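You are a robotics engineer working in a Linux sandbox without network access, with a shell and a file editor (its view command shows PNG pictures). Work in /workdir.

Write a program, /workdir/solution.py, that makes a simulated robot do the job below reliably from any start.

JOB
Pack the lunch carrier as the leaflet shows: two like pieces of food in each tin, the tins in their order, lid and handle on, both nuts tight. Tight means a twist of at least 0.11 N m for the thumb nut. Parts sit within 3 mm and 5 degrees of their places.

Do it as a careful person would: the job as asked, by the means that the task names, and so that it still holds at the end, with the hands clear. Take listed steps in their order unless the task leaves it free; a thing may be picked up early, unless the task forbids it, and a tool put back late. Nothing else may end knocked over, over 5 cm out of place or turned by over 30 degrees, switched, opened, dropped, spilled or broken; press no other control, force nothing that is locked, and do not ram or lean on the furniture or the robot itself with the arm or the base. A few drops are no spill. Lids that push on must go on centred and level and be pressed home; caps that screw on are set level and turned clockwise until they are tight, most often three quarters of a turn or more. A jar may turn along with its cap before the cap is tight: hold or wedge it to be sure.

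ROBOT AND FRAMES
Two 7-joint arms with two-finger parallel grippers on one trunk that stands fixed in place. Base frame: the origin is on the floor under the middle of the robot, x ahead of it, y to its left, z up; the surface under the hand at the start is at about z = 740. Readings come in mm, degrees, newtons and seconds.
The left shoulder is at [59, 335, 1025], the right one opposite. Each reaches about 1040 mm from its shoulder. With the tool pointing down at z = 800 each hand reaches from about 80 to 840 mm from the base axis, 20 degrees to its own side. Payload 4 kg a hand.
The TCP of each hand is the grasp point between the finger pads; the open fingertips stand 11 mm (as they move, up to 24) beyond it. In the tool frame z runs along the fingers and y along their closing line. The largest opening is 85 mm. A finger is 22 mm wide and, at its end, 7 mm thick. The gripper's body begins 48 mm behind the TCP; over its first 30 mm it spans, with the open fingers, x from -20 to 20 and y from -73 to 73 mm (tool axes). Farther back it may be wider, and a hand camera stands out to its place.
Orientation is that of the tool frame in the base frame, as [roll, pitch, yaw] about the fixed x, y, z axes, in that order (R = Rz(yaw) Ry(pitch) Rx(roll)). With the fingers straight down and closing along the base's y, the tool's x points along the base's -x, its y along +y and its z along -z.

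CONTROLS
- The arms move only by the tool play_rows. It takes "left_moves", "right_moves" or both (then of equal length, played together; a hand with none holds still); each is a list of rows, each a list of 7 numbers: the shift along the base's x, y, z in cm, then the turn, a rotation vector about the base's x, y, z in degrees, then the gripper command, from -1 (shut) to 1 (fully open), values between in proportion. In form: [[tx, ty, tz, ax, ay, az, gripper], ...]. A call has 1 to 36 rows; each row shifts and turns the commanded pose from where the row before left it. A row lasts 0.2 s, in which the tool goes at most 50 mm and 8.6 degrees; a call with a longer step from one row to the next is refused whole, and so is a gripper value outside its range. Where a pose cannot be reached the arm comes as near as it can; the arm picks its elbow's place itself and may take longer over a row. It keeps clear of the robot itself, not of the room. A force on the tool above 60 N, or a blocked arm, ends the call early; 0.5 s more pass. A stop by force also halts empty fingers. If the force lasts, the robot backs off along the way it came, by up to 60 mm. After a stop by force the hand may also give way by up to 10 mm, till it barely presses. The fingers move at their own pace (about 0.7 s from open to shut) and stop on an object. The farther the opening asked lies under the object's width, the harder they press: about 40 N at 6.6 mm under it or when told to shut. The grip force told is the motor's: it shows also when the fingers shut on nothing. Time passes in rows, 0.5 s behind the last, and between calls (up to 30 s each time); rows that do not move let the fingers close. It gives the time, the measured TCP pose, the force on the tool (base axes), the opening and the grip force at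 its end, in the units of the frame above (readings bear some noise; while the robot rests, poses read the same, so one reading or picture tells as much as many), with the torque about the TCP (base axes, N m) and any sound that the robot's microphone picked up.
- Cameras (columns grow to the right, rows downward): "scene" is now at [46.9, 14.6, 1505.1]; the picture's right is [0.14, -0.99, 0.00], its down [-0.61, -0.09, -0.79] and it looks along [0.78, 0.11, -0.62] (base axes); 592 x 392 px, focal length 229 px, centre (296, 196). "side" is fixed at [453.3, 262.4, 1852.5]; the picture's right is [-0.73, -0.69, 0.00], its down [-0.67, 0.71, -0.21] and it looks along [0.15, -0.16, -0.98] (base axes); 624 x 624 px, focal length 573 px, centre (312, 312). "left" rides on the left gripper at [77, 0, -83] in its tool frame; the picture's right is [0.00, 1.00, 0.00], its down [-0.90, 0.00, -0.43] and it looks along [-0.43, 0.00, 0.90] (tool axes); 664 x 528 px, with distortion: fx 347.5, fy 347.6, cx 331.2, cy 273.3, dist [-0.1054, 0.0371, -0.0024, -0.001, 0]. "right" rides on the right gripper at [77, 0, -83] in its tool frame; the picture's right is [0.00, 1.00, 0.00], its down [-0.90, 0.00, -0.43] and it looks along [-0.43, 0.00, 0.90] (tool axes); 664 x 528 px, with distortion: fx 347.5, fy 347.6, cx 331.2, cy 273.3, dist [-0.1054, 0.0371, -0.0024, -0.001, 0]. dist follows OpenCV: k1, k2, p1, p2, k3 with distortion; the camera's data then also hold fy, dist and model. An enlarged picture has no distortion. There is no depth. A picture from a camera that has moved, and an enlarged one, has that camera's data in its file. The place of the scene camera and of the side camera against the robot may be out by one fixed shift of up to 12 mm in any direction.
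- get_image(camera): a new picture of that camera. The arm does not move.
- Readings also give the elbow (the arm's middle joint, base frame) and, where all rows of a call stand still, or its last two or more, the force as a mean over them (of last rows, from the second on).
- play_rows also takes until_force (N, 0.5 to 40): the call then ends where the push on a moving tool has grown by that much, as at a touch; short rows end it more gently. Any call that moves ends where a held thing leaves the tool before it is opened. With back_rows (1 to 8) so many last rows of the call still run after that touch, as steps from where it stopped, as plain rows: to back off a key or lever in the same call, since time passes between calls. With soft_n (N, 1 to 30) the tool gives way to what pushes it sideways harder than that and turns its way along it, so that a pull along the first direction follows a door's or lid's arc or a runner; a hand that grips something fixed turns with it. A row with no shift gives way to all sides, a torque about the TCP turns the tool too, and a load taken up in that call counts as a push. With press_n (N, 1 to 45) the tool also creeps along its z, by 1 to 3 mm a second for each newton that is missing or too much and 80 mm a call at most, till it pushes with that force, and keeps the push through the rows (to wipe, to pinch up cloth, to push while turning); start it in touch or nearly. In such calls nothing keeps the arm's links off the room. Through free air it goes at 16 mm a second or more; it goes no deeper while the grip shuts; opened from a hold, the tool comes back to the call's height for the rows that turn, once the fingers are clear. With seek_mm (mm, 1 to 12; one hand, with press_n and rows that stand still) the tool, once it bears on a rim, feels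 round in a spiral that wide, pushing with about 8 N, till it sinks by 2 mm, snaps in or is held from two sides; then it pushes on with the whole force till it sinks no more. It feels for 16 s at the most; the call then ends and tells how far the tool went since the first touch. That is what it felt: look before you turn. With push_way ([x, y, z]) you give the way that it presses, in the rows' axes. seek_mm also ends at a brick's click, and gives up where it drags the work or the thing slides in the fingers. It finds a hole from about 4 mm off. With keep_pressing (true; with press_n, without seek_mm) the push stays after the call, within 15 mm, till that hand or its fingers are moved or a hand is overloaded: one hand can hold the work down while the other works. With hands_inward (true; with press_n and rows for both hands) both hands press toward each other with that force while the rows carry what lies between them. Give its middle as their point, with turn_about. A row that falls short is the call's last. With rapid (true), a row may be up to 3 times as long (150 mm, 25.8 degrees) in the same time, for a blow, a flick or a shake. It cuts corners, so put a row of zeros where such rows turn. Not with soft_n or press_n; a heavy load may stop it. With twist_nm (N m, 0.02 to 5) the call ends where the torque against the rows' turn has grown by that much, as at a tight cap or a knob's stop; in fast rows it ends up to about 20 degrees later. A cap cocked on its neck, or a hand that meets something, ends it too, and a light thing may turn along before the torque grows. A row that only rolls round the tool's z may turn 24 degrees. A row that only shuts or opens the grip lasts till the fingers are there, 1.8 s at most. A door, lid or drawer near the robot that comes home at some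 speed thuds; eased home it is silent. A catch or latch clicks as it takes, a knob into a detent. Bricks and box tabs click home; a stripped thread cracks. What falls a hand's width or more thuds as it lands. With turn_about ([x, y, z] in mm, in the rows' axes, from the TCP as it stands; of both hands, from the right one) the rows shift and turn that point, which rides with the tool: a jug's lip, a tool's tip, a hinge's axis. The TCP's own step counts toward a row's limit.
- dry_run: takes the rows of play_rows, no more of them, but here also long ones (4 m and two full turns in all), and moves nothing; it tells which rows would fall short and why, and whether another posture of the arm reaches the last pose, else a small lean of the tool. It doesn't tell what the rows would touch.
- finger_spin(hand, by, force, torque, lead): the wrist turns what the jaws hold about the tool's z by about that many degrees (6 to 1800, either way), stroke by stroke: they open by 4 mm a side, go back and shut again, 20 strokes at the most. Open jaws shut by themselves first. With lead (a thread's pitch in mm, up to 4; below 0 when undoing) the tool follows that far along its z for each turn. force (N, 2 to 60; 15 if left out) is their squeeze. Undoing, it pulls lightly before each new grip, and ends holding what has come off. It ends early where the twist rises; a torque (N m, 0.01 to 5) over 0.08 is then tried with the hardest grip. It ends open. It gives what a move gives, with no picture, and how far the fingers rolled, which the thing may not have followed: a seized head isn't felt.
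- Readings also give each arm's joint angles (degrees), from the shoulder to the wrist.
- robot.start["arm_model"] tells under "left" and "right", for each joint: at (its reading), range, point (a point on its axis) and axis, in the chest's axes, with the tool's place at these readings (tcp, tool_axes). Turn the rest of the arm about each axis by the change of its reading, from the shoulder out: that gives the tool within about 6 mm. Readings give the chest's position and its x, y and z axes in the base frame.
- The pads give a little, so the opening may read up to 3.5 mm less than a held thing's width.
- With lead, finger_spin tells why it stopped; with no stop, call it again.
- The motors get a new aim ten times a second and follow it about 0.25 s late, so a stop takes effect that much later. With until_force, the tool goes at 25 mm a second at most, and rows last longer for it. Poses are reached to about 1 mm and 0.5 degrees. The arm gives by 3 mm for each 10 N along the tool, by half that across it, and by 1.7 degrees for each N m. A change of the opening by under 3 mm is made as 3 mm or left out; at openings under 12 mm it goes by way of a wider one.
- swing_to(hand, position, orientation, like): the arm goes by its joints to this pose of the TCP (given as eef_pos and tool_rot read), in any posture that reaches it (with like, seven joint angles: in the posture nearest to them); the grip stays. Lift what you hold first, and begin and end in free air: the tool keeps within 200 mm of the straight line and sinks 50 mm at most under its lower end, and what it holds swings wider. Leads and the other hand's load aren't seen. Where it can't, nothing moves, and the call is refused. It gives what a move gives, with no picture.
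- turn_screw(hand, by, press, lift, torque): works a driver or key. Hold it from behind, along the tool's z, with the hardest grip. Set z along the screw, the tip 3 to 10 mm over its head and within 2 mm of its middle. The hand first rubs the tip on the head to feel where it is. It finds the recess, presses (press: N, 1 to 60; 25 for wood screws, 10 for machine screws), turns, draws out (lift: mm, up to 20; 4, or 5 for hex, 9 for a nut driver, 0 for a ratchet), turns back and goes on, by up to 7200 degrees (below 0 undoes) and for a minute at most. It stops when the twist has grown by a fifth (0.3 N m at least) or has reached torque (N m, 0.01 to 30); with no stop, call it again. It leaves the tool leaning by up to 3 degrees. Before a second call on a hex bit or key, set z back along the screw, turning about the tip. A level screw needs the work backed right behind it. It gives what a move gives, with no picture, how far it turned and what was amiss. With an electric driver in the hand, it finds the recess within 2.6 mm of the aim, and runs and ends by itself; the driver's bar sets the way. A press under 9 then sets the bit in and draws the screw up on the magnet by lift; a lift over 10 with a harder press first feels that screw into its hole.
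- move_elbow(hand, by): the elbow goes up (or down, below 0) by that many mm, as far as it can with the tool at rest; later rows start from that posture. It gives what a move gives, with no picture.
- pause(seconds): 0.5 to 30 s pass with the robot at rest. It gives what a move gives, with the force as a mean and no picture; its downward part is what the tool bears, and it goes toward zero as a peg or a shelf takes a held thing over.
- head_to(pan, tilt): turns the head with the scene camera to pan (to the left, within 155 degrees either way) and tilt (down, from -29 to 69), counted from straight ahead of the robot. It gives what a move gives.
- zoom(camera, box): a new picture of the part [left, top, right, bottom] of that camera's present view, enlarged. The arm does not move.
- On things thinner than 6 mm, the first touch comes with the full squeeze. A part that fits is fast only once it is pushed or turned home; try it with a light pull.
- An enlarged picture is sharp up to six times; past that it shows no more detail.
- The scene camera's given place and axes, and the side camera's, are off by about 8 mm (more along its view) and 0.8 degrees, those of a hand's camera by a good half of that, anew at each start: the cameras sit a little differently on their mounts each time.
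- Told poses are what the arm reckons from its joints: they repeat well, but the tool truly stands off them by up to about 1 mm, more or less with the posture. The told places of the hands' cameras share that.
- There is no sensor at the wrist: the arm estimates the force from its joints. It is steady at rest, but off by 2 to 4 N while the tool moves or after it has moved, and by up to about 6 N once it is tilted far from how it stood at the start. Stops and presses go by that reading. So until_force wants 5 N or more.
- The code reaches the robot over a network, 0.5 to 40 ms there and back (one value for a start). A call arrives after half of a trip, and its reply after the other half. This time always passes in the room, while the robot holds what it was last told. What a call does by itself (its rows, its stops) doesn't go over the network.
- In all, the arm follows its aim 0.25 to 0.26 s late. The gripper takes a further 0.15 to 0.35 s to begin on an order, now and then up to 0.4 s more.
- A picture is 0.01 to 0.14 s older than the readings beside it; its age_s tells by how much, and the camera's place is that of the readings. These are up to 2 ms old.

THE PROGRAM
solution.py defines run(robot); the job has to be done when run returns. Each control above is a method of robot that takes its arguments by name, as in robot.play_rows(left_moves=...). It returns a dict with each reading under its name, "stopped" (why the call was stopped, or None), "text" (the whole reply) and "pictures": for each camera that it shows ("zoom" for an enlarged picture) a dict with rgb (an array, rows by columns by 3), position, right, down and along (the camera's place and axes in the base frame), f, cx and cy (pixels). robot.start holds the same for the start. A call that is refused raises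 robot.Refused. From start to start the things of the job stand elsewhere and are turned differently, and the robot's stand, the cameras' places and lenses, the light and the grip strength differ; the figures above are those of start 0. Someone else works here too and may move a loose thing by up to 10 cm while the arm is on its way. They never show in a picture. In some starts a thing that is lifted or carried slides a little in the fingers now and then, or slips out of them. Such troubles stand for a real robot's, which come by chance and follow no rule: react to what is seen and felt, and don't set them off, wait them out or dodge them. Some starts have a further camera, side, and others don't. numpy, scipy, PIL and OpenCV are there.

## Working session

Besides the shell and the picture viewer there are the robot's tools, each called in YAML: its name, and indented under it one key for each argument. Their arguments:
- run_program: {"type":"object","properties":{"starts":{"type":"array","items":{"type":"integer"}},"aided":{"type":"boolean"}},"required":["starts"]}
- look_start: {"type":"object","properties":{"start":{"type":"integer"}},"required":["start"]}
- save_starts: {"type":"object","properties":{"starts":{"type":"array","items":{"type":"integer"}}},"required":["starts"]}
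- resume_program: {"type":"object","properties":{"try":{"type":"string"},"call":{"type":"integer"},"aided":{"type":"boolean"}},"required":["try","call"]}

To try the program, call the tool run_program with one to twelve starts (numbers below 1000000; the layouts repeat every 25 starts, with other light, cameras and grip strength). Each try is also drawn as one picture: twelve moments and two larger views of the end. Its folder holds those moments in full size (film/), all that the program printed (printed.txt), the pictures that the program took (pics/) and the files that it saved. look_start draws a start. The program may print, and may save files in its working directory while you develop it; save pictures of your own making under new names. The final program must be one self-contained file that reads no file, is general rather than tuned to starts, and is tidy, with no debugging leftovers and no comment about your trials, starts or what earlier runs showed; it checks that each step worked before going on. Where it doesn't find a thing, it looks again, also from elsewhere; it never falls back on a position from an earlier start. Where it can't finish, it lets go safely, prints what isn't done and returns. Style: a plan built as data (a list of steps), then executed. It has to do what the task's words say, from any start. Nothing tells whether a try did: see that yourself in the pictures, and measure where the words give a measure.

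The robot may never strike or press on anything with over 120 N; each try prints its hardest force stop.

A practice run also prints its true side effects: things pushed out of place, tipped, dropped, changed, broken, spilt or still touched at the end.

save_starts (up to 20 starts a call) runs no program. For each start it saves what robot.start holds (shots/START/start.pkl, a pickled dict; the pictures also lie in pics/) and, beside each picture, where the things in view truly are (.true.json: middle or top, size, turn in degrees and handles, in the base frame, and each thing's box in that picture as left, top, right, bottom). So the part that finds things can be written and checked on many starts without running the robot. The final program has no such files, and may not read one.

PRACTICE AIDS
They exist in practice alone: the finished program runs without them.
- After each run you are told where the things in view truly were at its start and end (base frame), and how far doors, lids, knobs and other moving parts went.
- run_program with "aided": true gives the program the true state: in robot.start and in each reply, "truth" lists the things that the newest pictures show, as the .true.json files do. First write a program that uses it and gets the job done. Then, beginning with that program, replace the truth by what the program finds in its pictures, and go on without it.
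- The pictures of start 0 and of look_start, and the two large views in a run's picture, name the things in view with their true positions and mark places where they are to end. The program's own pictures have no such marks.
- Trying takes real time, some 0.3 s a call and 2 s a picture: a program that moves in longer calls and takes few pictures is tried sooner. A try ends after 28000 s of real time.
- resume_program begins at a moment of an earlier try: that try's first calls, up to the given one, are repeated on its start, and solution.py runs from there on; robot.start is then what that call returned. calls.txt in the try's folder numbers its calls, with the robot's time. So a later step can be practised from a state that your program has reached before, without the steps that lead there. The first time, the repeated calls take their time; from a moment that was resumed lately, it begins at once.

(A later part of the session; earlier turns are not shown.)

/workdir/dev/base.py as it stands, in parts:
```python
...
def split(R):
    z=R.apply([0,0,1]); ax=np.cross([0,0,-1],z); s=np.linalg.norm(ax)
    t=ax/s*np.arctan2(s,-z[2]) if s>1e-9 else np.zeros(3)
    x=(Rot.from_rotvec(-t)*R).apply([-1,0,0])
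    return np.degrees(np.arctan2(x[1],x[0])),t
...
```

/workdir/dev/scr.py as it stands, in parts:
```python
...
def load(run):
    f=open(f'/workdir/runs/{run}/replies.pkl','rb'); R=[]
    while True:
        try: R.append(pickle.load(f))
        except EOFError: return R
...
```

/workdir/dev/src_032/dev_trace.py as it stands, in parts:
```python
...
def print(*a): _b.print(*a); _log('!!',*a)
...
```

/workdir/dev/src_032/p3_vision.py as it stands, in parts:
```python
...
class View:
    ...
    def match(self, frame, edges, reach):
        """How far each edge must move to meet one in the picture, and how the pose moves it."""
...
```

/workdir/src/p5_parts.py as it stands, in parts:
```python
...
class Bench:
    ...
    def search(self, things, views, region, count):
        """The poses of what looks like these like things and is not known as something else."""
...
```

```bash
cd /workdir && export OMP_NUM_THREADS=1; cat dev/scr.py | head -30; grep -h "^XX" runs/033_start69/log.txt runs/033_start71/log.txt runs/033_start66/log.txt | grep -v "rummage\|turn #" | cut -c1-110; python3 - <<'E'
import sys; sys.path.insert(0,'dev')
from scr import load,wrap
import numpy as np, glob, os
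D=[]
for d in sorted(glob.glob('runs/03[23]_start*')):
    R=load(os.path.basename(d)); prev=None
    for n,name,k,o in R:
        if name!='play_rows': continue
        if k.get('twist_nm')==0.4 and len(k['left_moves'])>4 and prev is not None:
            D.append((prev['left_finger_gap'],o['left_finger_gap'],bool(o['stopped'])))
        prev=o
D=np.array(D); r=D[:,1]-D[:,0]; print(len(D),'stops',D[:,2].sum()); print(np.histogram(r,[-3,-1,-.5,-.2,.2,.4,.6,.9,1.2,3]))
print(np.histogram(D[:,0],np.arange(22.5,25.6,.25)))
E
```

```text
import sys,pickle,numpy as np
def load(run):
    f=open(f'/workdir/runs/{run}/replies.pkl','rb'); R=[]
    while True:
        try: R.append(pickle.load(f))
        except EOFError: return R
def wrap(a,p=360): return (a+p/2)%p-p/2
if __name__=='__main__':
    R=load(sys.argv[1]); a,b=int(sys.argv[2]),int(sys.argv[3])
    last=None; pend=None; tot=0; tcp=np.zeros(3)
    for n,name,k,o in R:
        if not a<=n<=b: continue
        if 'left_eef_pos' in o: tcp=np.array(o['left_eef_pos'])
        if name=='play_rows':
            m=k.get('left_moves') or k.get('right_moves'); sw=sum(r[5] for r in m)
            if o['left_finger_gap']<27 and abs(sw)>5:
                pend=[n,round(sw),o['left_torque'][2],o['left_finger_gap'],o['left_finger_force'],o['left_force'],o['stopped']]
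            elif pend and len(pend)==7: pend.append(o['left_torque'][2])
        if name=='get_image':
            T={}
            for t in o.get('truth') or []: T.setdefault(t['name'],[]).append(t)
            nuts=T.get('thumb nut',[]); pass
            if not nuts: continue
            nut=min(nuts,key=lambda t:np.linalg.norm(np.array(t['centre'])-tcp))
            car=(T.get('carrier handle') or T.get('carrier frame'))[0]
            cur=(nut['yaw'],car['yaw'])
            if pend and last:
                d=wrap(cur[0]-last[0]); c=wrap(cur[1]-last[1],180); tot+=d-c
                print(f"#{pend[0]} sw{pend[1]} nut{d:.0f} car{c:.0f} tot{tot:.0f} z{nut['centre'][2]:.0f} Tz{pend[2]:.2f}>{pend[7]:.2f} g{pend[3]}/{pend[4]:.0f} F{np.round(pend[5]).astype(int)}",pend[6] or '')
                pend=None
XX squeeze 18
XX open tool -84.1 carrier -125.0 rel 49.0 g 33.6 0.1 []
XX shut tool -84.1 carrier -124.0 rel 48.0 g 24.9 33.1 []
XX 0.15 True tool -96.1 carrier -124.0 rel 48.0 g 23.2 32.9 []
XX 0.2 False tool -107.4 carrier -124.0 rel 39.0 g 23.2 32.9 []
XX 0.25 True tool -118.0 carrier -124.0 rel 29.0 g 23.2 32.8 []
XX 0.3 True tool -119.2 carrier -124.0 rel 27.0 g 23.2 33.4 []
XX 0.4 True tool -125.7 carrier -124.0 rel 22.0 g 23.2 32.8 []
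XX 0.6 False tool -137.2 carrier -128.0 rel 17.0 g 23.5 32.6 []
XX squeeze 18
XX open tool 106.1 carrier 66.0 rel 151.0 g 33.6 0.0 []
XX shut tool 105.6 carrier 66.0 rel 151.0 g 23.2 25.3 []
XX 0.15 True tool 104.5 carrier 66.0 rel 151.0 g 23.2 25.0 []
XX 0.2 True tool 103.6 carrier 66.0 rel 150.0 g 23.2 24.6 []
XX 0.25 True tool 102.8 carrier 66.0 rel 149.0 g 23.2 24.6 []
XX 0.3 True tool 101.4 carrier 66.0 rel 148.0 g 23.2 24.8 []
XX 0.4 True tool 95.3 carrier 66.0 rel 143.0 g 23.2 24.7 []
XX 0.6 False tool 84.3 carrier 66.0 rel 136.0 g 23.7 24.7 []
XX squeeze 18
XX open tool 112.8 carrier 74.0 rel 35.0 g 33.2 0.0 []
XX shut tool 112.8 carrier 74.0 rel 35.0 g 24.9 41.9 []
XX 0.15 True tool 112.2 carrier 74.0 rel 33.0 g 24.9 41.5 []
XX 0.2 True tool 111.9 carrier 74.0 rel 31.0 g 24.9 41.8 []
XX 0.25 True tool 111.2 carrier 74.0 rel 28.0 g 24.9 42.1 []
XX 0.3 True tool 110.6 carrier 74.0 rel 26.0 g 24.4 41.2 []
XX 0.4 True tool 107.0 carrier 74.0 rel 21.0 g 24.4 42.3 []
XX 0.6 False tool 95.6 carrier 73.0 rel 18.0 g 24.9 41.6 []
815 stops 1.0
(array([180,  93, 101, 441,   0,   0,   0,   0,   0]), array([-3. , -1. , -0.5, -0.2,  0.2,  0.4,  0.6,  0.9,  1.2,  3. ]))
(array([  0,   0,  54,   3,   5,  34,  69, 237, 108, 305,   0,   0]), array([22.5 , 22.75, 23.  , 23.25, 23.5 , 23.75, 24.  , 24.25, 24.5 ,
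       24.75, 25.  , 25.25, 25.5 ]))
```

```bash
cd /workdir && cat > dev/f.sh <<'E'
#!/bin/bash
sed -E 's/ Tz [-0-9.]+//; s/ j7 [-0-9.]+//; s/\["?.?stopped in row ([0-9]+) \([a-z]+ hand\): (the force on the tool changed|the held thing left).*/STOP\1 \2/; s/\{.until_force.: ([0-9]+)\}/uf\1/; s/ +/ /g; s/-0\.([] ])/0\1/g; s/ 0\. / 0 /g' | cut -c1-${1:-170}
E
chmod +x dev/f.sh; grep -n "^==\|^!!" runs/033_start72/log.txt | cut -c1-120 | tail -26 | head -14; n=$(grep -n "has been moved" runs/033_start72/log.txt | head -1 | cut -d: -f1); sed -n "$((n-48)),$((n+8))p" runs/033_start72/log.txt | dev/f.sh
```

```text
279:== pack the kibbeh #198 t307.2 cpu27
316:== pack the yellow tin #223 t337.8 cpu28
354:== pack the biscuit #249 t370.8 cpu30
390:== pack the biscuit #274 t401.3 cpu31
426:== pack the lid #299 t431.3 cpu32
460:== pack the handle #323 t464.0 cpu34
497:== pack the nut #349 t499.5 cpu38
537:== run the first nut down #377 t537.1 cpu39
760:== pack the nut #546 t737.6 cpu45
783:!! pack the nut: the carrier has been moved
787:== pack the nut #564 t761.4 cpu45
827:!! pack the nut: the frame is not to be seen
831:== pack the nut #589 t791.2 cpu49
855:!! pack the nut: the frame is not to be seen
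 #528 l 712.7 n2 [567.2 227.6 903.2] [ 179.9 0.1 -143.1] [-0.5 -0.3 -1.9] g 32.8 0.1 
 gauge nut_sh v1 q0.79 [567. 227.5 876.4] y77.0 t0.0 d[0 0.5 0.2][0 0 0] | err [0 -0.5 0.4] yaw -56.0 ttilt 0
 gauge shape v1 q0.62 [550.2 155.8 735.7] y77.0 t0.0 d[0.1 0.2 0.1][0 0 -0.2] | err [ 1.2 0.8 -4.3] yaw 1.0 ttilt 0
 #530 l 714.8 n5 [566.7 227.2 903.7] [-179.9 0 -63.2] [ 0.5 -0.5 -0.7] g 32.8 0.1 
 gauge nut_sh v2 q0.86 [567.3 227.7 876. ] y77.0 t0.0 d[ 0.2 -0.3 -0.3][ 0 0 0] | err [ 0.3 -0.3 0 ] yaw -56.0 ttilt 0
 gauge shape v2 q0.63 [550.7 156. 735.3] y77.1 t0.0 d[ 0.1 -0.1 -0.4][ 0 0 0.1] | err [ 1.7 1. -4.7] yaw 1.1 ttilt 0
 #532 l 716.3 n2 [567.1 227.7 903.9] [-179.8 0 -63.2] [ 0.7 0 -0.4] g 23.2 17.7 
 #533 l 717.4 n16 [567.1 227.7 903.9] [-179.8 0 -72.4] [ 1.8 -0.1 -0.6] g 23.2 17.5 {'twist_nm': 0.2} ['stopped in row 4 (left hand): the torque grew by the amount asked;
 #534 l 720.9 n15 [567.2 227.7 903.7] [-179.8 0.1 -142.9] [ 0.2 -0.4 -1.3] g 23.2 17.0 {'twist_nm': 0.2} 
 #535 l 722.4 n2 [567.2 227.7 903.7] [-179.9 0.1 -142.9] [ 0.3 -0.1 -1.3] g 33.5 0.1 
 gauge nut_sh v1 q0.77 [566.9 227.4 876.2] y77.0 t0.0 d[-0.3 0.3 0.2][0 0 0] | err [-0.1 -0.6 0.2] yaw 17.0 ttilt 0
 gauge shape v1 q0.59 [550.4 155.8 735.4] y77.2 t0.0 d[ 0 -0.2 0.1][ 0 0 0.1] | err [ 1.4 0.8 -4.6] yaw 1.2 ttilt 0
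 #537 l 724.5 n5 [566.7 226.8 903.9] [-180. 0.1 -62.8] [ 1.4 0.3 -1.6] g 33.5 0.1 
 gauge nut_sh v2 q0.86 [567.2 227.6 875.9] y77.0 t0.0 d[ 0.2 -0.2 -0.3][ 0 0 0] | err [ 0.2 -0.4 -0.1] yaw 17.0 ttilt 0
 gauge shape v2 q0.62 [550.7 156.1 735.1] y77.3 t0.0 d[ 0.1 0 -0.3][ 0 0 0.] | err [ 1.7 1.1 -4.9] yaw 1.3 ttilt 0
 #539 l 725.6 n2 [568. 228.1 903.4] [-180. 0.1 -62.9] [ 0.9 0.5 -1.5] g 33.5 0.2 
 #540 l 726.9 n2 [567. 228.3 903.2] [180. -0.4 -62.9] [ 1.1 1.1 -1.4] g 24.5 17.7 
 #541 l 730.4 n17 [567.5 228.2 902.8] [-179.9 0.2 -118.4] [-1. 0.8 -1.3] g 24.0 16.9 {'twist_nm': 0.2} ['stopped in row 13 (left hand): the torque grew by the amount aske
 #542 l 733.2 n5 [567.2 227.6 903. ] [ 179.9 0.1 -142.8] [ 0.8 0.2 -4.5] g 23.2 17.6 {'twist_nm': 0.2} 
 #543 l 735.5 n2 [567. 227.4 903.7] [ 179.9 0.1 -142.8] [ 0 0.5 -1.6] g 33.5 0.1 
 gauge nut_sh v1 q0.79 [566.7 227.3 876.1] y77.0 t0.0 d[-0.4 0.3 0.2][0 0 0] | err [-0.3 -0.7 1.1] yaw -73.0 ttilt 0
 gauge shape v1 q0.60 [550.4 155.9 735.1] y77.2 t0.0 d[ 0.1 -0.1 0 ][0 0 -0.1] | err [ 1.4 0.9 -4.9] yaw 1.2 ttilt 0
 #545 l 737.6 n5 [566.6 227.3 903.4] [180. 0.1 -63. ] [ 1.2 0.5 -2.1] g 33.5 0.0 
 gauge nut_sh v2 q0.87 [567.2 227.5 875.6] y77.0 t0.0 d[ 0.4 -0.4 -0.5][ 0 0 0] | err [ 0.2 -0.5 0.6] yaw -73.0 ttilt 0
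 gauge shape v2 q0.61 [550.9 156.2 734.6] y77.2 t0.0 d[ 0 0 -0.5][ 0 0 0.] | err [ 1.9 1.2 -5.4] yaw 1.2 ttilt 0
== pack the nut #546 t737.6 cpu45
 #547 l 739.3 n5 [ 566.8 227.9 1000.1] [-179.9 0.1 -63.1] [ 0.6 -0.4 -2.2] g 33.5 0.0 
 #548 l 742.9 n13 [ 586.8 300.7 1000.5] [179.9 -22.2 -15.1] [ 0.3 0.8 -2.7] g 42.5 0.0 
 follow nut_sh v1 q0.97 [656.7 280.5 740. ] y179.9 t0.0 d[-0.6 -0.6 0 ][ 0 0. 0] | err [-0.3 0.5 0 ] yaw -22.1 ttilt 0
 #550 l 745.8 n12 [650.3 282.2 812.3] [-180. -22.2 -15.1] [ 1.2 1.2 -1.9] g 42.5 0.0 
 approach nut_sh v1 q0.92 [657.3 280.2 740. ] y164.9 t0.0 d[-0.7 0.1 0 ][0 0 0] | err [0.3 0.2 0 ] yaw -37.1 ttilt 0
 approach nut_sh v2 q0.94 [657.2 280.2 740. ] y164.9 t0.0 d[ 0.1 0 0 ][0 0 0] | err [0.2 0.2 0 ] yaw -37.1 ttilt 0
 #552 l 748.8 n12 [651.6 282. 768.4] [179.8 -21.7 -15. ] [ 0.9 0.4 -2. ] g 42.5 0.2 uf7 
 #553 l 750.1 n2 [651.5 281.9 768.2] [179.8 -21.7 -15. ] [ 0.9 0.3 -1.9] g 24.8 21.3 
 #554 l 750.8 n1 [651.5 281.9 768.2] [179.8 -21.7 -15. ] [ 0.9 0.3 -1.8] g 24.8 21.4 
 #555 l 751.5 n1 [651.5 281.9 768.2] [179.8 -21.7 -15. ] [ 1. 0.3 -1.9] g 24.8 21.3 
 #556 l 752.2 n1 [651.5 281.9 768.2] [179.8 -21.7 -15. ] [ 1.1 0.2 -1.9] g 24.8 21.3 
 #557 l 753.5 n4 [651.5 282.3 793.5] [179.8 -21.7 -15. ] [ 1.5 0.4 -2.4] g 24.8 21.4 
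 look nut_sh v1 q0.73 [657.6 280.6 765.7] y164.9 t0.2 d[-0.3 0 0.4][0 -0.2 0 ] | err [ 0.6 -0.4 0.7] yaw -37.1 ttilt 0
 look nut_sh v1 q0.76 [660.5 279.8 769.7] y165.0 t5.8 d[0.1 0.1 0.2][0 -0.2 0 ] | err [ 2.7 -1. 4.6] yaw -37.0 ttilt 0
 #559 l 758.0 n19 [514.6 63.5 973.3] [-179.9 -22. 47.1] [ 0.7 -0.3 -2.6] g 24.8 21.4 
 look nut_sh v1 q0.74 [518.8 68.2 945.4] y-132.8 t0.4 d[-0.2 0 0.2][0 -0.2 0 ] | err [-0.2 0.2 0.4] yaw -36.8 ttilt 0
 look nut_sh v1 q0.74 [517.1 66.4 942.8] y-132.7 t5.7 d[-0.1 0 0.2][0 -0.1 0 ] | err [-1.3 -1.1 -2.2] yaw -36.7 ttilt 0
 follow shape v1 q0.65 [549.1 156.8 734.6] y76.0 t0.0 d[ 0.2 0.4 0 ][0. 0 0.3] | err [ 0.1 1.8 -5.4] yaw 0.0 ttilt 0
 #561 l 760.0 n7 [527.1 78.7 920.5] [179.7 -21.7 46.3] [ 1.2 -0.4 -2.6] g 24.8 20.7 
 look nut_sh v1 q0.73 [531.4 83.1 892.5] y-133.8 t0.1 d[-0.1 0.1 0.2][0 -0.1 0 ] | err [-0.6 0.1 -0.5] yaw -36.8 ttilt 0
 look nut_sh v1 q0.74 [531.1 82.8 893.1] y-133.8 t2.6 d[ 0.3 0 -0.6][0 0.3 0 ] | err [-0.6 0.1 0.1] yaw -36.8 ttilt 0
 aim shape v2 q0.54 [549.1 156.9 734.5] y76.0 t0.0 d[ 0.1 0 0 ][ 0 0. 0] | err [ 0.1 1.9 -5.5] yaw 0.0 ttilt 0
!! pack the nut: the carrier has been moved
 #563 l 761.4 n3 [527.1 79.5 974.2] [179.7 -21.7 46.3] [ 0.5 0.5 -1.2] g 24.8 21.3 
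 look nut_sh v1 q0.74 [531.4 83.9 946.3] y-133.8 t0.1 d[-0.1 0 0.3][0 -0.2 0 ] | err [ 0.4 -0.1 0.3] yaw -36.8 ttilt 0
 look nut_sh v1 q0.74 [533.5 86.1 950.3] y-133.8 t5.9 d[0.2 0 0.2][0 -0.1 0 ] | err [1.9 1.5 4.3] yaw -36.8 ttilt 0
== pack the nut #564 t761.4 cpu45
 look nut_sh v1 q0.75 [531.4 83.9 946.2] y-133.8 t0.1 d[-0.1 0 0.2][0 -0.2 0 ] | err [ 0.4 -0.1 0.2] yaw -36.8 ttilt 0
 look nut_sh v1 q0.74 [533.5 86.1 950.3] y-133.8 t5.9 d[0.2 0 0.2][0 -0.1 0 ] | err [1.9 1.5 4.3] yaw -36.8 ttilt 0
 #566 l 763.3 n6 [511.7 64.2 973.6] [180. -21.9 46.1] [ 1. -0.5 -2.3] g 24.8 21.5 
 look nut_sh v1 q0.77 [516. 68.7 945.6] y-133.9 t0.2 d[-0.2 0 0.2][0 -0.1 0 ] | err [ 0 -0.3 -0.4] yaw -36.9 ttilt 0
```

View /workdir/runs/033_start72/film.png

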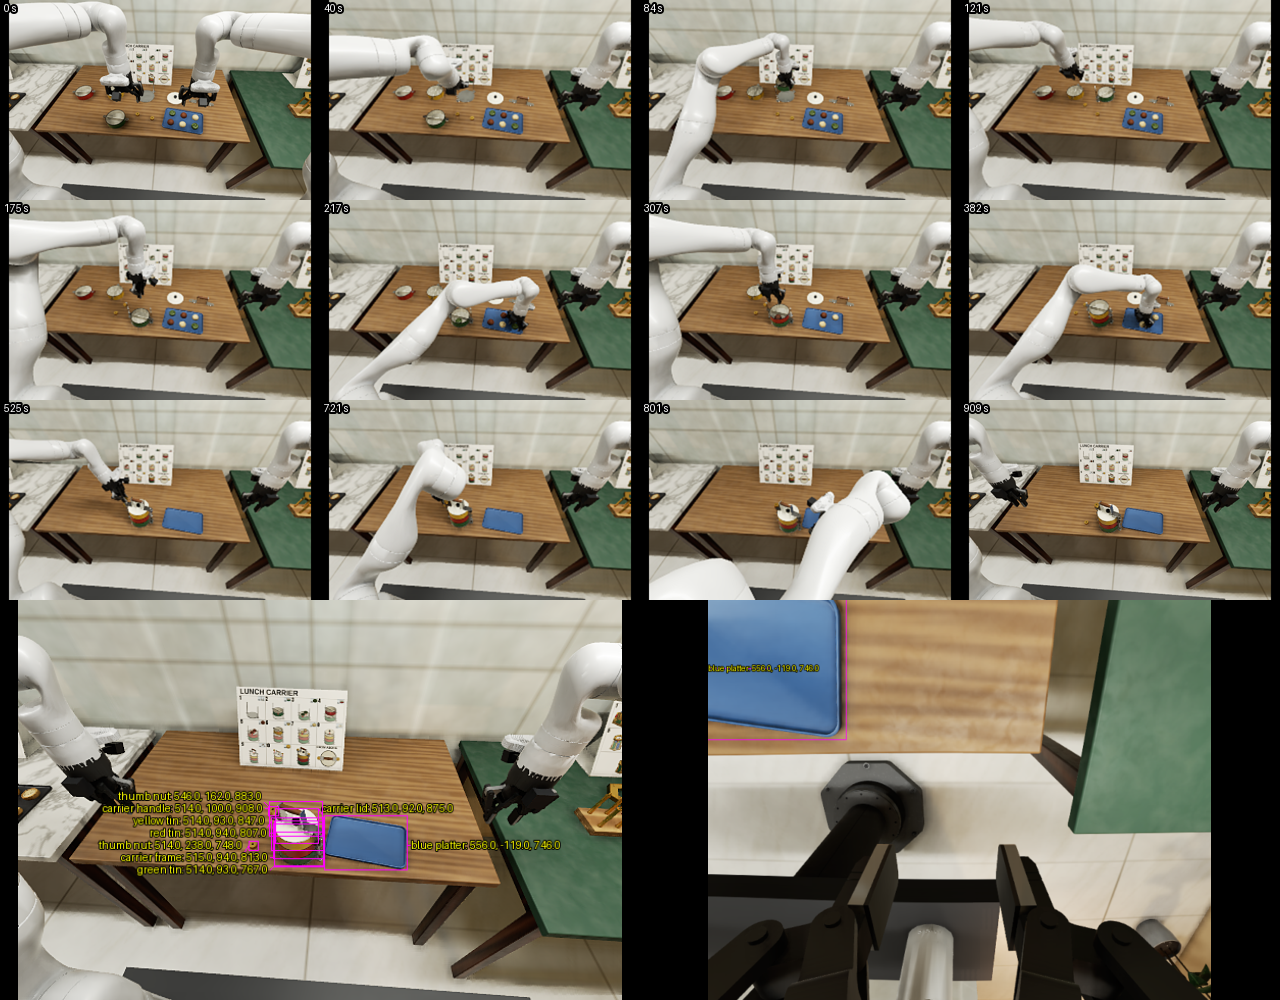

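```bash
cd /workdir && sed -n 790,862p runs/033_start72/log.txt | grep -v "look nut" | dev/f.sh 200
```

```text
 #566 l 763.3 n6 [511.7 64.2 973.6] [180. -21.9 46.1] [ 1. -0.5 -2.3] g 24.8 21.5 
 follow shape v1 q0.66 [549. 156.4 734.8] y76.1 t0.0 d[-0.4 -0.1 0.2][0. 0 0.] | err [ 0 1.4 -5.2] yaw 0.1 ttilt 0
 #568 l 765.4 n7 [526.6 79.1 920.3] [179.6 -21.7 46.2] [ 0.9 0 -2.4] g 24.8 21.2 
 aim shape v2 q0.61 [548.7 155.6 735.7] y75.9 t0.0 d[-0.8 0.1 0.9][ 0 0. -0.1] | err [-0.3 0.6 -4.3] yaw -0.1 ttilt 0
 aim near_r v2 q0.58 [548.8 154.8 735.7] y75.9 t0.0 d[ 0.8 -0.2 0 ][0. 0 0.] | err [-0.2 -0.2 -4.3] yaw -0.1 ttilt 0
 #570 l 766.5 n2 [530.4 74.2 923.4] [179.6 -21.7 46.2] [ 0.5 0.6 -3.3] g 24.8 21.4 
 #571 l 768.8 n12 [530.2 73.5 914.4] [-179.9 -22. 46. ] [-0.5 -0.1 -1.7] g 24.8 21.5 uf7 STOP9 the force on the tool changed
 #572 l 769.7 n2 [530.2 73.5 918.3] [-180. -22.1 46. ] [-0.1 0 -2.2] g 24.8 21.9 
 #574 l 770.6 n2 [525.3 77.4 913.8] [179.6 -27.5 45.8] [ 0.9 0.1 -2.9] g 24.8 21.3 
 #575 l 772.6 n7 [525.1 77.1 908.2] [179.8 -27.9 46.2] [ 0.8 -0.4 -0.3] g 23.2 18.0 uf9 STOP7 the force on the tool changed
 #578 l 775.3 n10 [494. 76.9 974.6] [179.8 -27.4 31.3] [-0.1 -2.8 2. ] g 23.2 18.2 
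 follow shape v1 q0.12 [548.3 159. 735.7] y69.7 t0.0 d[-0.5 -0.1 0 ][ 0 0. -0.3] | err [33.3 65. -3.8] yaw 3.7 ttilt 0
 #580 l 780.6 n10 [ 353.7 24.7 1019.7] [179.9 -27.4 31.3] [ 0.2 0.3 -2.5] g 23.2 17.6 
 #582 l 783.1 n10 [ 536.8 -4.4 1019.5] [179.8 -27.3 31. ] [ 1. 0.4 -1.9] g 23.2 17.8 
 #584 l 785.7 n10 [ 564. 179. 1019.9] [179.7 -27.6 31.3] [ 0.3 0.5 -1.6] g 23.2 18.2 
 #586 l 788.4 n10 [ 380.6 206. 1020.1] [179.7 -27.5 31.3] [ 1.3 -0.1 -2.7] g 23.2 17.5 
 follow shape v4 q0.06 [542.9 163.5 735.5] y68.3 t0.0 d[-0.6 0.3 -0.2][0 0 -0.1] | err [27.9 69.5 -4.5] yaw 2.3 ttilt 0
!! pack the nut: the frame is not to be seen
 #588 l 791.2 n2 [ 380.6 206. 1020.1] [179.7 -27.6 31.3] [ 1.4 -0.1 -2.5] g 23.2 18.2 
== pack the nut #589 t791.2 cpu49
 #591 l 794.1 n10 [528.6 47.8 974.1] [180. -27.1 61.1] [-0.5 -0.8 -2.4] g 23.2 18.2 
 follow shape v1 q0.08 [542.7 164.3 735.8] y68.9 t0.0 d[0.2 0.7 0.1][0. 0 0.5] | err [27.7 70.3 -4.2] yaw 2.9 ttilt 0
 #593 l 796.9 n7 [461.9 6.8 978.3] [179.8 -27.5 49.3] [ 1.2 0.5 -2.6] g 23.2 17.7 
 follow shape v1 q0.32 [513.9 92.4 739.7] y59.9 t0.0 d[-0.3 1. -0.5][0. 0 0.3] | err [-1.1 -1.6 -0.3] yaw -6.1 ttilt 0
 #595 l 800.7 n9 [ 330.8 -47.4 1020.6] [179.6 -27.2 49.3] [ 0 0.3 -2.1] g 23.2 18.0 
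 #597 l 803.3 n10 [ 507.4 -100.2 1019.7] [179.9 -27.4 49.3] [ 0.3 -0.5 -1. ] g 23.2 17.8 
 #599 l 805.9 n10 [ 558.3 77. 1020. ] [179.8 -27.7 49.2] [-1.1 -0.5 -1.6] g 23.2 17.6 
 #601 l 808.5 n10 [ 382.6 127.8 1020.2] [179.8 -27.7 49.2] [ 0.8 0 -1.4] g 23.2 18.0 
 follow shape v4 q0.31 [512.8 92. 739.8] y67.6 t0.0 d[-1.1 0.3 -0.4][ 0 0 0.5] | err [-2.2 -2. -0.2] yaw 1.6 ttilt 0
!! pack the nut: the frame is not to be seen
 #603 l 811.7 n2 [ 382.6 127.8 1020.2] [179.8 -27.7 49.2] [ 0.7 0 -1.5] g 23.2 17.8 
== pack the nut #604 t811.7 cpu54
 #606 l 814.2 n9 [462.4 7. 978.5] [179.8 -26.9 49.4] [ 0.2 -0.5 -2.4] g 23.2 17.9 
```

```bash
cd /workdir && grep -n "^!!" runs/033_start62/log.txt | cut -c1-120 | head -4; n=$(grep -n "^!! pack the nut" runs/033_start62/log.txt | head -1 | cut -d: -f1); sed -n "$((n-14)),$((n+6))p" runs/033_start62/log.txt | dev/f.sh 200; n=$(grep -n "^!! pack the handle" runs/033_start62/log.txt | head -1 | cut -d: -f1); echo; sed -n "$((n-12)),$((n+2))p" runs/033_start62/log.txt | dev/f.sh 200; echo; n=$(grep -n "^!! pack the handle" runs/033_start69/log.txt | head -1 | cut -d: -f1);  sed -n "$((n-12)),$((n+12))p" runs/033_start69/log.txt | dev/f.sh 200
```

```text
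483:!! pack the handle: the right arm fell short
940:!! pack the nut: the left arm stopped in row 5 (left hand): the held thing left the tool; the commanded pose is now 
974:!! pack the nut: the nut is not to be seen from near by
999:!! pack the nut: the nut is not to be seen
 aim shape v2 q0.68 [618.6 152.7 736.4] y-110.1 t0.0 d[-0.3 -0.1 0.8][0 0 0.3] | err [-0.4 -1.3 -3.6] yaw -0.1 ttilt 0
 aim near_r v2 q0.73 [618.8 153.1 736.4] y-110.1 t0.0 d[-0.4 0 0. ][ 0 0 0] | err [-0.2 -0.9 -3.6] yaw -0.1 ttilt 0
 #635 l 847.9 n2 [637.7 225.8 922.5] [179.8 -22.2 -65.4] [ 2.1 1.8 -0.8] g 24.9 18.2 
 #636 l 850.0 n11 [637.7 225.4 914.6] [179.7 -22.3 -64.9] [-0.1 2.2 1.9] g 24.9 18.4 uf7 STOP8 the force on the tool changed
 #637 l 850.9 n2 [637.7 225.3 918.5] [179.7 -22.3 -64.9] [ 0.2 1.7 -0.3] g 24.9 18.6 
 look nut_sh v1 q0.83 [639.1 221.8 886.2] y114.9 t0.1 d[0.2 0 0.4][0 -0.1 0 ] | err [-0.9 0.8 -4.8] yaw 43.9 ttilt 0
 look nut_sh v1 q0.89 [639.2 221.9 889.8] y114.9 t4.8 d[ 0 -0.1 0 ][ 0 0. 0] | err [-0.5 0.3 -1.2] yaw 43.9 ttilt 0
 #639 l 851.9 n2 [642.7 227.4 919. ] [179.7 -22.3 -64.9] [-2.2 1.4 0.1] g 24.9 18.5 
 #640 l 853.9 n7 [643.2 226.9 911.5] [179.8 -22.4 -65. ] [-1.3 3. 7.6] g 24.9 18.5 uf9 
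 look nut_sh v1 q0.68 [645.2 222.2 878.8] y114.9 t0.2 d[-1.1 0 0 ][0 -0.2 0 ] | err [ 0.2 -0.8 -5.2] yaw 43.9 ttilt 10
 look nut_sh v1 q0.89 [645.4 222.3 884.6] y114.8 t4.9 d[-0.3 -0.2 0.3][ 0 -0.2 0 ] | err [ 0.6 -1.4 0.6] yaw 43.8 ttilt 10
 look nut_sh v1 q0.89 [645.5 222.2 885. ] y114.8 t5.0 d[0 -0.1 0.3][ 0 -0.1 0 ] | err [ 0.8 -1.4 0.9] yaw 43.8 ttilt 10
 look nut_sh v1 q0.90 [644.8 223.7 884.8] y114.8 t10.9 d[0 -0.1 0.2][ 0 0 0] | err [ 0.4 -0.6 0.7] yaw 43.8 ttilt 10
 #643 l 855.6 n7 [627.9 259.1 969.6] [179.6 -27.4 -65.2] [ 0.4 -0.1 -1.4] g 19.2 0.0 STOP5 the held thing left
!! pack the nut: the left arm stopped in row 5 (left hand): the held thing left the tool; the commanded pose is now the measured one
 #644 l 856.5 n2 [627.9 259.2 972.9] [179.4 -27.2 -65.2] [-0.3 0.1 -2.5] g 19.2 0.0 
 look nut_sh v1 q0.02 [631.2 251.7 946.5] y114.5 t0.2 d[-0.8 0 0 ][0 -0.1 0 ] | err [ 11.2 -13.3 65.5] yaw 24.5 ttilt 0
 look nut_sh v1 q0.33 [631.8 250.3 948.6] y114.5 t5.0 d[0.3 0 0. ][0 0 0] | err [ 12.1 -15.3 67.6] yaw 24.5 ttilt 0
 #646 l 857.7 n3 [ 628.1 259. 1030.6] [179.5 -27.3 -65.2] [ 1.4 1.8 -2.2] g 19.2 0.1 
 #647 l 862.0 n0 [ 429.8 479.9 1020.1] [179.8 0 -0.3] [ 0.6 -0.6 -0.4] g 19.2 0.0 
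== pack the nut #647 t862.0 cpu66

 #327 r 471.7 n8 [678.6 60.9 958.3] [169.4 -21.6 70.3] [-0.6 -2. -1.4] g 17.7 44.4 
 look handle v1 q0.79 [679.1 63.9 908.8] y69.9 t0.5 d[ 0.1 0.3 -0.3][ 0.3 -0.2 -0.1] | err [-0.6 -0.2 10.8] yaw 1.9 ttilt 5
 look handle v1 q0.79 [679.1 63.9 908.8] y69.9 t0.5 d[ 0.1 0.3 -0.3][ 0.3 -0.2 -0.1] | err [-0.6 -0.2 10.8] yaw 1.9 ttilt 5
 follow shape v1 q0.75 [618.9 154.4 740.2] y-110.4 t0.0 d[0.9 0.1 0.1][0 0 -0.9] | err [-1.1 0.4 0.2] yaw -0.4 ttilt 0
 follow nut_sh v1 q0.13 [532.5 249.5 740. ] y-0.0 t0.0 d[ 0.2 -0.1 0 ][0 0 0] | err [-6.5 1.5 0 ] yaw 44.0 ttilt 0
 #329 r 474.7 n8 [617.9 152.6 945.9] [168.5 -22.1 70.1] [ 2.7 -0.6 3. ] g 18.4 45.0 
 look handle v1 q0.71 [618.9 153.2 895.9] y68.2 t2.4 d[-2.4 -0.3 -0.8][-0.2 2.6 -1.3] | err [-1.1 -0.6 8.9] yaw 2.2 ttilt 3
 look handle v1 q0.70 [619.4 152.5 898. ] y68.7 t3.5 d[-0.2 0.3 -0.6][ 0.4 0.2 -0.2] | err [-1.1 -0.7 11. ] yaw 2.7 ttilt 3
 aim shape v2 q0.79 [618.8 154.4 740.1] y-110.4 t0.0 d[ 0 0 -0.1][0 0 0] | err [-1.2 0.4 0.6] yaw -0.4 ttilt 0
 aim rods_s v2 q0.72 [619.4 155.5 740.1] y-109.7 t0.0 d[0.3 0.2 0 ][0 0 0.7] | err [-0.6 1.5 0.6] yaw 0.3 ttilt 0
 #331 r 476.3 n2 [619.1 152.1 945.8] [169.2 -24.4 71.7] [-0.6 -2.2 8.1] g 18.4 45.0 
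 #332 r 477.2 n2 [619.2 152.3 945.8] [169.1 -24.6 71.9] [-3.3 -6.1 13.4] g 18.4 44.8 
!! pack the handle: the right arm fell short
 #333 r 478.2 n2 [616.8 153.1 944.1] [169.6 -23.8 71.9] [ 1.5 -1.5 -0.4] g 18.4 44.6 
 #334 r 479.1 n2 [620.5 152.5 958. ] [169. -24.7 72.1] [-0.4 -1.5 -0.4] g 18.4 45.2 

 #325 l 465.4 n11 [ 430.1 480. 1019.5] [179.8 0.1 0 ] [0.4 0.1 2.6] g 44.8 0.0 
 #326 r 469.2 n13 [ 664.4 -198.2 999.6] [164. -15.9 52.7] [ 1.5 1.4 -0.9] g 50.4 0.0 
 follow handle v1 q0.88 [ 750.2 -207.6 741. ] y-127.3 t0.0 d[ 0.7 0.5 -0.1][0 0 0] | err [0.2 1.4 1. ] yaw -0.3 ttilt 0
 #328 r 472.0 n11 [ 747.1 -208.2 845.8] [163.9 -15.9 52.7] [-0.1 1.3 -0.2] g 50.4 0.1 
 approach handle v1 q0.90 [ 750.4 -208.1 740.8] y-127.2 t0.0 d[ 0.3 0.6 -0.2][ 0 0 0.1] | err [0.4 0.9 0.8] yaw -0.2 ttilt 0
 approach handle v2 q0.89 [ 750.4 -208. 740.7] y-127.3 t0.0 d[-0.1 -0.1 -0.2][0 0 -0.1] | err [0.4 1. 0.7] yaw -0.3 ttilt 0
 #330 r 475.1 n12 [ 747.1 -207.9 800.5] [164. -15.9 52.7] [ 1.3 1.4 -1. ] g 50.4 0.0 uf7 
 #331 r 476.6 n2 [ 747. -208.3 800.4] [164.2 -16.2 52.7] [ 0 2.1 -1.8] g 18.5 32.8 
 #332 r 477.3 n1 [ 747. -208.3 800.4] [164.2 -16.2 52.7] [ 0.1 2.1 -1.8] g 18.5 32.8 
 #333 r 478.0 n1 [ 747. -208.3 800.4] [164.2 -16.2 52.7] [ 0.1 2.1 -1.8] g 18.5 32.7 
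 #334 r 478.7 n1 [ 747. -208.3 800.4] [164.2 -16.2 52.7] [ 0.1 2. -1.8] g 18.5 33.2 
 #335 r 480.1 n4 [ 747.3 -208. 826.9] [164.1 -16.3 52.7] [1.5 0.7 0.3] g 0.0 26.6 STOP4 the held thing left
!! pack the handle: the right arm stopped in row 4 (right hand): the held thing left the tool; the commanded pose is now the measured one
 #336 r 481.8 n6 [ 747.2 -207.9 967.1] [164.2 -16.2 52.7] [ 0.5 1. -0.3] g 0.0 26.4 
 look handle v1 q0.06 [ 750.2 -207.4 907.3] y-126.8 t0.5 d[ 0.1 -0.3 -0.1][0.3 0.5 0.5] | err [ -4. 2.5 167.3] yaw 1.2 ttilt 0
 look handle v1 q0.21 [ 730.6 -213.4 908.8] y-131.1 t18.5 d[0 -0.1 0 ][0. 0.9 0.2] | err [-13.6 -2.5 167.2] yaw -3.1 ttilt 0
 #338 r 483.8 n2 [ 747.1 -208. 967.5] [164.1 -16.2 52.7] [ 0.5 1. -0.1] g 10.1 0.1 
 #339 r 484.9 n3 [ 747.3 -208. 1030.4] [164.1 -16.2 52.8] [ 0.2 1. -0.6] g 10.1 0.0 
 #340 r 487.5 n0 [ 449.8 -380.1 1020.5] [-180. -0.2 0 ] [-1.3 0.1 -1.1] g 10.1 0.0 
== pack the handle #340 t487.5 cpu36
 #341 r 489.8 n9 [ 612.6 -343. 1019.8] [-179.9 -19.7 9.9] [-1.2 1.5 -1.4] g 10.1 0.0 
 #343 r 492.4 n10 [ 784.1 -277.4 1020.1] [-179.9 -19.9 9.9] [-0.2 -0.3 -0.6] g 10.1 0.0 
 #345 r 494.9 n10 [ 717.1 -105.7 1019.3] [179.7 -20.1 10. ] [ 0.3 -0.1 2.2] g 10.1 0.0 
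 #347 r 497.5 n10 [ 546.6 -173. 1020.4] [179.7 -20.2 10. ] [ 1.1 1.2 -1. ] g 10.1 0.0 
XX rummage handle #348 [(0.77, 754, -209, 771, 0)] true ([754.0, -210.0, 771.0], 0)
```

```bash
cd /workdir && grep -n "^!!" runs/033_start67/log.txt | cut -c1-120 | head -6; n=$(grep -n "^!! pack the biscuit" runs/033_start67/log.txt | head -1 | cut -d: -f1); sed -n "$((n-12)),$((n+52))p" runs/033_start67/log.txt | dev/f.sh 200
```

```text
309:!! pack the yellow tin: the left arm stopped in row 9 (left hand): the held thing left the tool; the commanded pose 
413:!! pack the biscuit: the left arm stopped in row 15 (left hand): the held thing left the tool; the commanded pose is
440:!! pack the biscuit: the fingers did not find the floor by the biscuit
453:!! pack the biscuit: the fingers did not find the floor by the biscuit
466:!! pack the biscuit: the fingers did not find the floor by the biscuit
479:!! pack the biscuit: the fingers did not find the floor by the biscuit
 approach <lambd v2 q0.89 [ 620.4 -167.7 744. ] y135.0 t0.0 d[-0.1 0 0 ][ 0 0. 0] | err [ 0.4 0.3 0 ] yaw 30.0 ttilt 0
 #289 l 428.4 n2 [ 617.2 -164.7 778.4] [-179.9 -11.9 -45.2] [-1.1 0.7 0.8] g 56.4 0.1 
 #290 l 430.5 n9 [ 617.5 -164.3 765.4] [-180. -11.9 -44.9] [-1.7 0.8 1.7] g 56.4 0.6 uf5 STOP8 the force on the tool changed
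 #291 l 431.4 n2 [ 616.4 -164.3 768.5] [-180. -11.9 -44.9] [-1.1 0.5 -0.7] g 56.4 0.1 
 #292 l 432.8 n2 [ 616.4 -164.3 768.4] [-180. -11.9 -44.9] [-1.1 0.5 -0.7] g 42.1 6.6 
 #293 l 433.5 n1 [ 616.4 -164.3 768.4] [-180. -11.9 -44.9] [-1.1 0.6 -0.4] g 42.1 6.4 
 #294 l 434.2 n1 [ 616.4 -164.3 768.5] [-180. -11.9 -44.9] [-0.9 0.4 -0.5] g 42.1 6.6 
 #295 l 434.9 n1 [ 616.4 -164.3 768.5] [-180. -11.9 -44.9] [-0.9 0.5 -0.5] g 42.1 7.0 
 #296 l 436.2 n4 [ 616.9 -164.8 793.5] [180. -12.1 -44.9] [-1. -0.7 1.1] g 42.1 6.7 
 look <lambd v1 q0.83 [ 620.6 -168.5 769.6] y135.0 t0.2 d[ 0 0 0.6][ 0 0. 0] | err [ 0.6 -0.5 1.1] yaw 29.0 ttilt 0
 look <lambd v1 q0.83 [ 620.5 -168.4 769.6] y135.0 t0.2 d[0 0 -0.4][ 0 0. 0] | err [ 0.5 -0.4 1.1] yaw 29.0 ttilt 0
 #298 l 439.7 n16 [564.9 185.7 928.5] [-178. -2.3 -17.7] [ 0.1 -0.5 1.1] g 39.2 0.2 STOP15 the held thing left
!! pack the biscuit: the left arm stopped in row 15 (left hand): the held thing left the tool; the commanded pose is now the measured one
 #299 l 440.6 n2 [564.9 185.6 928.5] [-177.9 -2.2 -17.8] [ 0.2 -0.3 1.5] g 39.2 0.1 
 look <lambd v1 q-0.12 [566.2 186.2 903.4] y162.5 t9.9 d[0 0 -0.1][0 0 0] | err [ 6.8 3.2 72.2] yaw 5.5 ttilt 0
 look <lambd v1 q-0.07 [566.5 186.3 897.5] y162.5 t9.9 d[0. 0 0.][0 0 0.] | err [ 7.1 3.4 66.3] yaw 5.5 ttilt 0
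 #301 l 442.2 n5 [ 564.7 186. 1030.5] [-177.9 -2.3 -17.8] [-1. 0.7 0.2] g 39.2 0.0 
 #302 l 444.4 n0 [ 429.8 480. 1019.1] [-179.9 0.2 0.1] [0.1 0.5 0.6] g 39.2 0.0 
== pack the biscuit #302 t444.4 cpu33
 #303 l 447.8 n14 [ 403.5 119.7 1021.3] [-180. -20.2 -15.9] [-1.3 -0.2 -0.1] g 39.2 0.1 
 #305 l 450.3 n10 [ 586.7 106.4 1018.7] [-180. -19.9 -15.9] [-1.9 -0.5 -1.2] g 39.2 0.0 
 #307 l 452.9 n10 [ 601.3 288.1 1020.6] [-180. -19.9 -15.9] [-2. -0.7 1.5] g 39.2 0.1 
 #309 l 455.4 n10 [ 418.8 302.8 1020. ] [-179.9 -20.3 -15.9] [-1.2 -1. -0.1] g 39.2 0.0 
XX rummage biscuit #310 [(0.55, 562, 182, 842, 0), (0.51, 564, 187, 842, 180), (0.49, 562, 188, 851, 30)] true ([561.0, 182.0, 842.0], 0)
 #311 l 465.4 n9 [454.4 153.4 943.2] [179.7 -20. -16.2] [-2.1 1. -1.3] g 39.2 0.1 
 #313 l 467.6 n8 [552.2 145.6 942.4] [179.9 -20. -16.4] [-3.1 -0.6 -0.4] g 39.2 0.1 
 #315 l 469.7 n8 [560.2 241.8 943.3] [-179.9 -20. -16.7] [-2.1 -1.2 0.6] g 39.2 0.0 
 #317 l 471.9 n8 [463.9 251.1 942.5] [-179.9 -20. -16.7] [-0.8 -1.1 1.1] g 39.2 0.1 
XX rummage biscuit #318 [(0.69, 562, 182, 842, 0), (0.46, 562, 183, 842, 180), (0.45, 560, 182, 853, 75)] true ([561.0, 182.0, 842.0], 0)
 #319 l 476.8 n3 [ 463.3 250. 1000.9] [-179.9 -20. -16.8] [-2.8 -0.8 -0.5] g 39.2 0.0 
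 #320 l 479.4 n8 [559.9 183.2 999. ] [-180. 0.1 -17.1] [-1.3 1.5 0.4] g 56.4 0.0 
 follow <lambd v1 q0.79 [561.5 182. 831. ] y0.0 t0.0 d[-1.5 0 0 ][ 0 0 0] | err [ 0.5 0 0 ] yaw 23.0 ttilt 0
 follow nut_sh v1 q0.94 [711. 307. 740.] y-0.0 t0.0 d[-0.1 -0.2 0 ][ 0 0 0] | err [ 0 0 0.] yaw -81.0 ttilt 0
 follow nut_sh v1 q0.96 [640.5 340.6 740. ] y179.9 t0.0 d[0.2 0.2 0 ][0 0 0] | err [ 0.5 -0.4 0 ] yaw -21.1 ttilt 0
 #322 l 481.8 n9 [561.8 182.1 901.4] [180. 0.1 -17.9] [-0.9 0.3 1.3] g 56.4 0.1 
 approach <lambd v1 q0.72 [560.9 181.7 831. ] y162.3 t0.0 d[0.5 0.4 0 ][ 0 0 0] | err [-0.1 -0.3 0 ] yaw 5.3 ttilt 0
 approach <lambd v2 q0.75 [561.1 181.9 831. ] y162.3 t0.0 d[-0.1 -0.2 0 ][0. 0 0.] | err [ 0.1 -0.1 0 ] yaw 5.3 ttilt 0
 #324 l 482.8 n2 [562.4 184.7 864. ] [-180. 0 -17.7] [2.3 1.6 2.1] g 55.9 0.0 
 #325 l 484.3 n9 [563.7 183.1 858. ] [179.8 -0.2 -17.6] [0. 0.6 1.9] g 56.4 0.1 uf5 STOP5 the force on the tool changed
!! pack the biscuit: the fingers did not find the floor by the biscuit
 #326 l 486.2 n7 [ 562.9 183.6 1031.1] [179.9 -0.3 -17.7] [-0.5 1. 1.2] g 56.4 0.0 
 #327 l 488.6 n0 [ 430. 480. 1019.7] [179.9 0.1 0 ] [-0.3 -0.4 1.7] g 56.4 0.2 
== pack the biscuit #327 t488.6 cpu45
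 #328 l 491.8 n13 [ 559.1 182.3 1000.1] [-179.8 -0.2 -17.6] [-0.6 0.5 1.1] g 56.4 0.0 
 follow <lambd v1 q0.79 [559.6 180.7 831. ] y162.3 t0.0 d[ 1.1 0.1 0 ][0 0 0] | err [ 0.6 -0.3 0 ] yaw 4.3 ttilt 0
 follow nut_sh v1 q0.94 [711.3 307.1 740. ] y-0.0 t0.0 d[0.3 0.1 0 ][ 0 0 0] | err [0.3 0.1 0 ] yaw -81.0 ttilt 0
 follow nut_sh v1 q0.96 [640.7 340.7 740. ] y179.9 t0.0 d[-0.2 -0.2 0 ][0 0 0] | err [ 0.7 -0.3 0 ] yaw -21.1 ttilt 0
 #330 l 494.2 n9 [559.5 181. 900.5] [180. 0.2 -18.1] [-0.4 0 1. ] g 56.4 0.0 
 approach <lambd v1 q0.73 [559. 180.8 831. ] y162.3 t0.0 d[ 0.7 0.1 0 ][ 0 0. 0] | err [0 -0.2 0 ] yaw 4.3 ttilt 0
 approach <lambd v2 q0.75 [559.2 180.7 831. ] y162.3 t0.0 d[-0.3 0 0 ][ 0 0. 0] | err [ 0.2 -0.3 0 ] yaw 4.3 ttilt 0
 #332 l 495.3 n2 [560.6 180.8 864.7] [179.8 0.1 -17.5] [0.9 0.9 1.3] g 57.5 0.1 
 #333 l 496.5 n10 [561.8 183.4 862.1] [-180. 0 -17.2] [ 2.5 2.2 -0.6] g 55.6 0.0 uf5 STOP4 the force on the tool changed
!! pack the biscuit: the fingers did not find the floor by the biscuit
 #334 l 498.4 n7 [ 559. 180.4 1031.1] [179.9 -0.1 -17.4] [-0.9 1.3 -0.5] g 56.4 0.1 
 #335 l 500.7 n0 [ 429.6 480.2 1019.7] [-179.9 -0.1 0 ] [-1.3 -0.5 1.6] g 56.4 0.2 
== pack the biscuit #335 t500.7 cpu45
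 #336 l 503.9 n13 [558.2 180. 999.6] [179.7 0.2 -17.7] [-1.1 0.9 0.3] g 56.4 0.1 
 follow <lambd v1 q0.72 [565.4 173.3 831. ] y162.3 t0.0 d[-0.7 -0.8 0 ][ 0 0 0] | err [-0.6 0.3 -3. ] yaw 10.3 ttilt 5
 follow nut_sh v1 q0.95 [711.2 306.8 740. ] y-0.0 t0.0 d[-0.1 -0.3 0 ][ 0 0 0] | err [ 0.2 -0.2 0 ] yaw -81.0 ttilt 0
 follow nut_sh v1 q0.96 [640.6 340.5 740. ] y179.9 t0.0 d[0.1 0.2 0 ][0 0 0] | err [ 0.6 -0.5 0 ] yaw -21.1 ttilt 0
 #338 l 506.3 n9 [565.1 173.9 901.2] [-179.6 -0.1 -17.7] [-1.4 -0.3 2.5] g 56.4 0.1 
 approach <lambd v1 q0.56 [563.3 174.1 831. ] y162.3 t0.0 d[-0.7 -0.1 0 ][ 0 0 0.] | err [-2.7 1.1 -3. ] yaw 10.3 ttilt 5
 approach <lambd v2 q0.57 [565.4 173.5 831. ] y162.3 t0.0 d[-0.7 -0.1 0 ][ 0 0 0] | err [-0.6 0.5 -3. ] yaw 10.3 ttilt 5
 #340 l 507.2 n2 [565.6 173.6 863.8] [179.9 -0.2 -17.6] [0.5 1.1 0.8] g 55.9 0.0 
 #341 l 508.5 n9 [565.9 173.7 862.7] [179.7 -0.3 -17.7] [-0.7 0.3 1.6] g 56.4 0.1 uf5 STOP4 the force on the tool changed
```

```bash
cd /workdir && export OMP_NUM_THREADS=1; python3 - <<'E'
import sys,re; sys.path.insert(0,'dev')
from scr import load,wrap
import numpy as np, glob, os
nr=0
for d in sorted(glob.glob('runs/0[23]*_start*')):
    try: L=open(d+'/log.txt').read().split('\n')
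    except Exception: continue
    if not any('pack the biscuit' in l for l in L): continue
    nr+=1
    car=None; t0=None
    for i,l in enumerate(L):
        m=re.search(r'(follow|aim|inspect) (shape|frame_) v\d q\S+ \[ *(\S+) +(\S+) +(\S+) *\] y(\S+)',l)
        if m: car=[float(m.group(k)) for k in (3,4,6)]
        if re.match(r'!! pack the (vine|kibbeh|biscuit).*(left the tool|not in the hand|does not sit|does not go)',l):
            w=[x for x in L[i:i+40] if x.startswith('XX  rummage')]
            pos=re.search(r'true \(\[(.*)\], (\d+)',w[0]) if w else None
            s=''
            if pos:
                p=np.array(eval(pos.group(1))); a=np.radians(car[2]); q=p[:2]-car[:2]
                s=f"rel {q@[np.cos(a),np.sin(a)]:.0f} {q@[-np.sin(a),np.cos(a)]:.0f} z {p[2]:.0f} tilt {pos.group(2)}"
            print(os.path.basename(d),l[12:24],re.search('left the tool|not in the hand|does not sit|does not go',l).group(0),s)
print(nr)
E
```

```text
022_start0 kibbeh: the  not in the hand 
022_start0 biscuit: the does not sit 
022_start12 kibbeh: the  left the tool 
022_start3 vine leaf: t not in the hand 
023_start2 kibbeh: the  does not sit 
023_start4 vine leaf: t left the tool 
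023_start4 vine leaf: t left the tool 
023_start6 vine leaf: t does not sit 
023_start6 vine leaf: t does not sit 
029_start13 vine leaf: t does not sit 
029_start14 vine leaf: t does not sit 
029_start14 kibbeh: the  does not sit 
029_start15 vine leaf: t not in the hand 
029_start15 vine leaf: t left the tool 
029_start17 kibbeh: the  does not sit 
029_start20 biscuit: the left the tool 
029_start21 vine leaf: t does not sit 
029_start21 biscuit: the left the tool 
029_start24 kibbeh: the  does not sit 
032_start57 kibbeh: the  does not sit 
033_start67 biscuit: the left the tool rel 5 -34 z 842 tilt 0
033_start68 vine leaf: t left the tool 
033_start73 kibbeh: the  does not sit 
48
```

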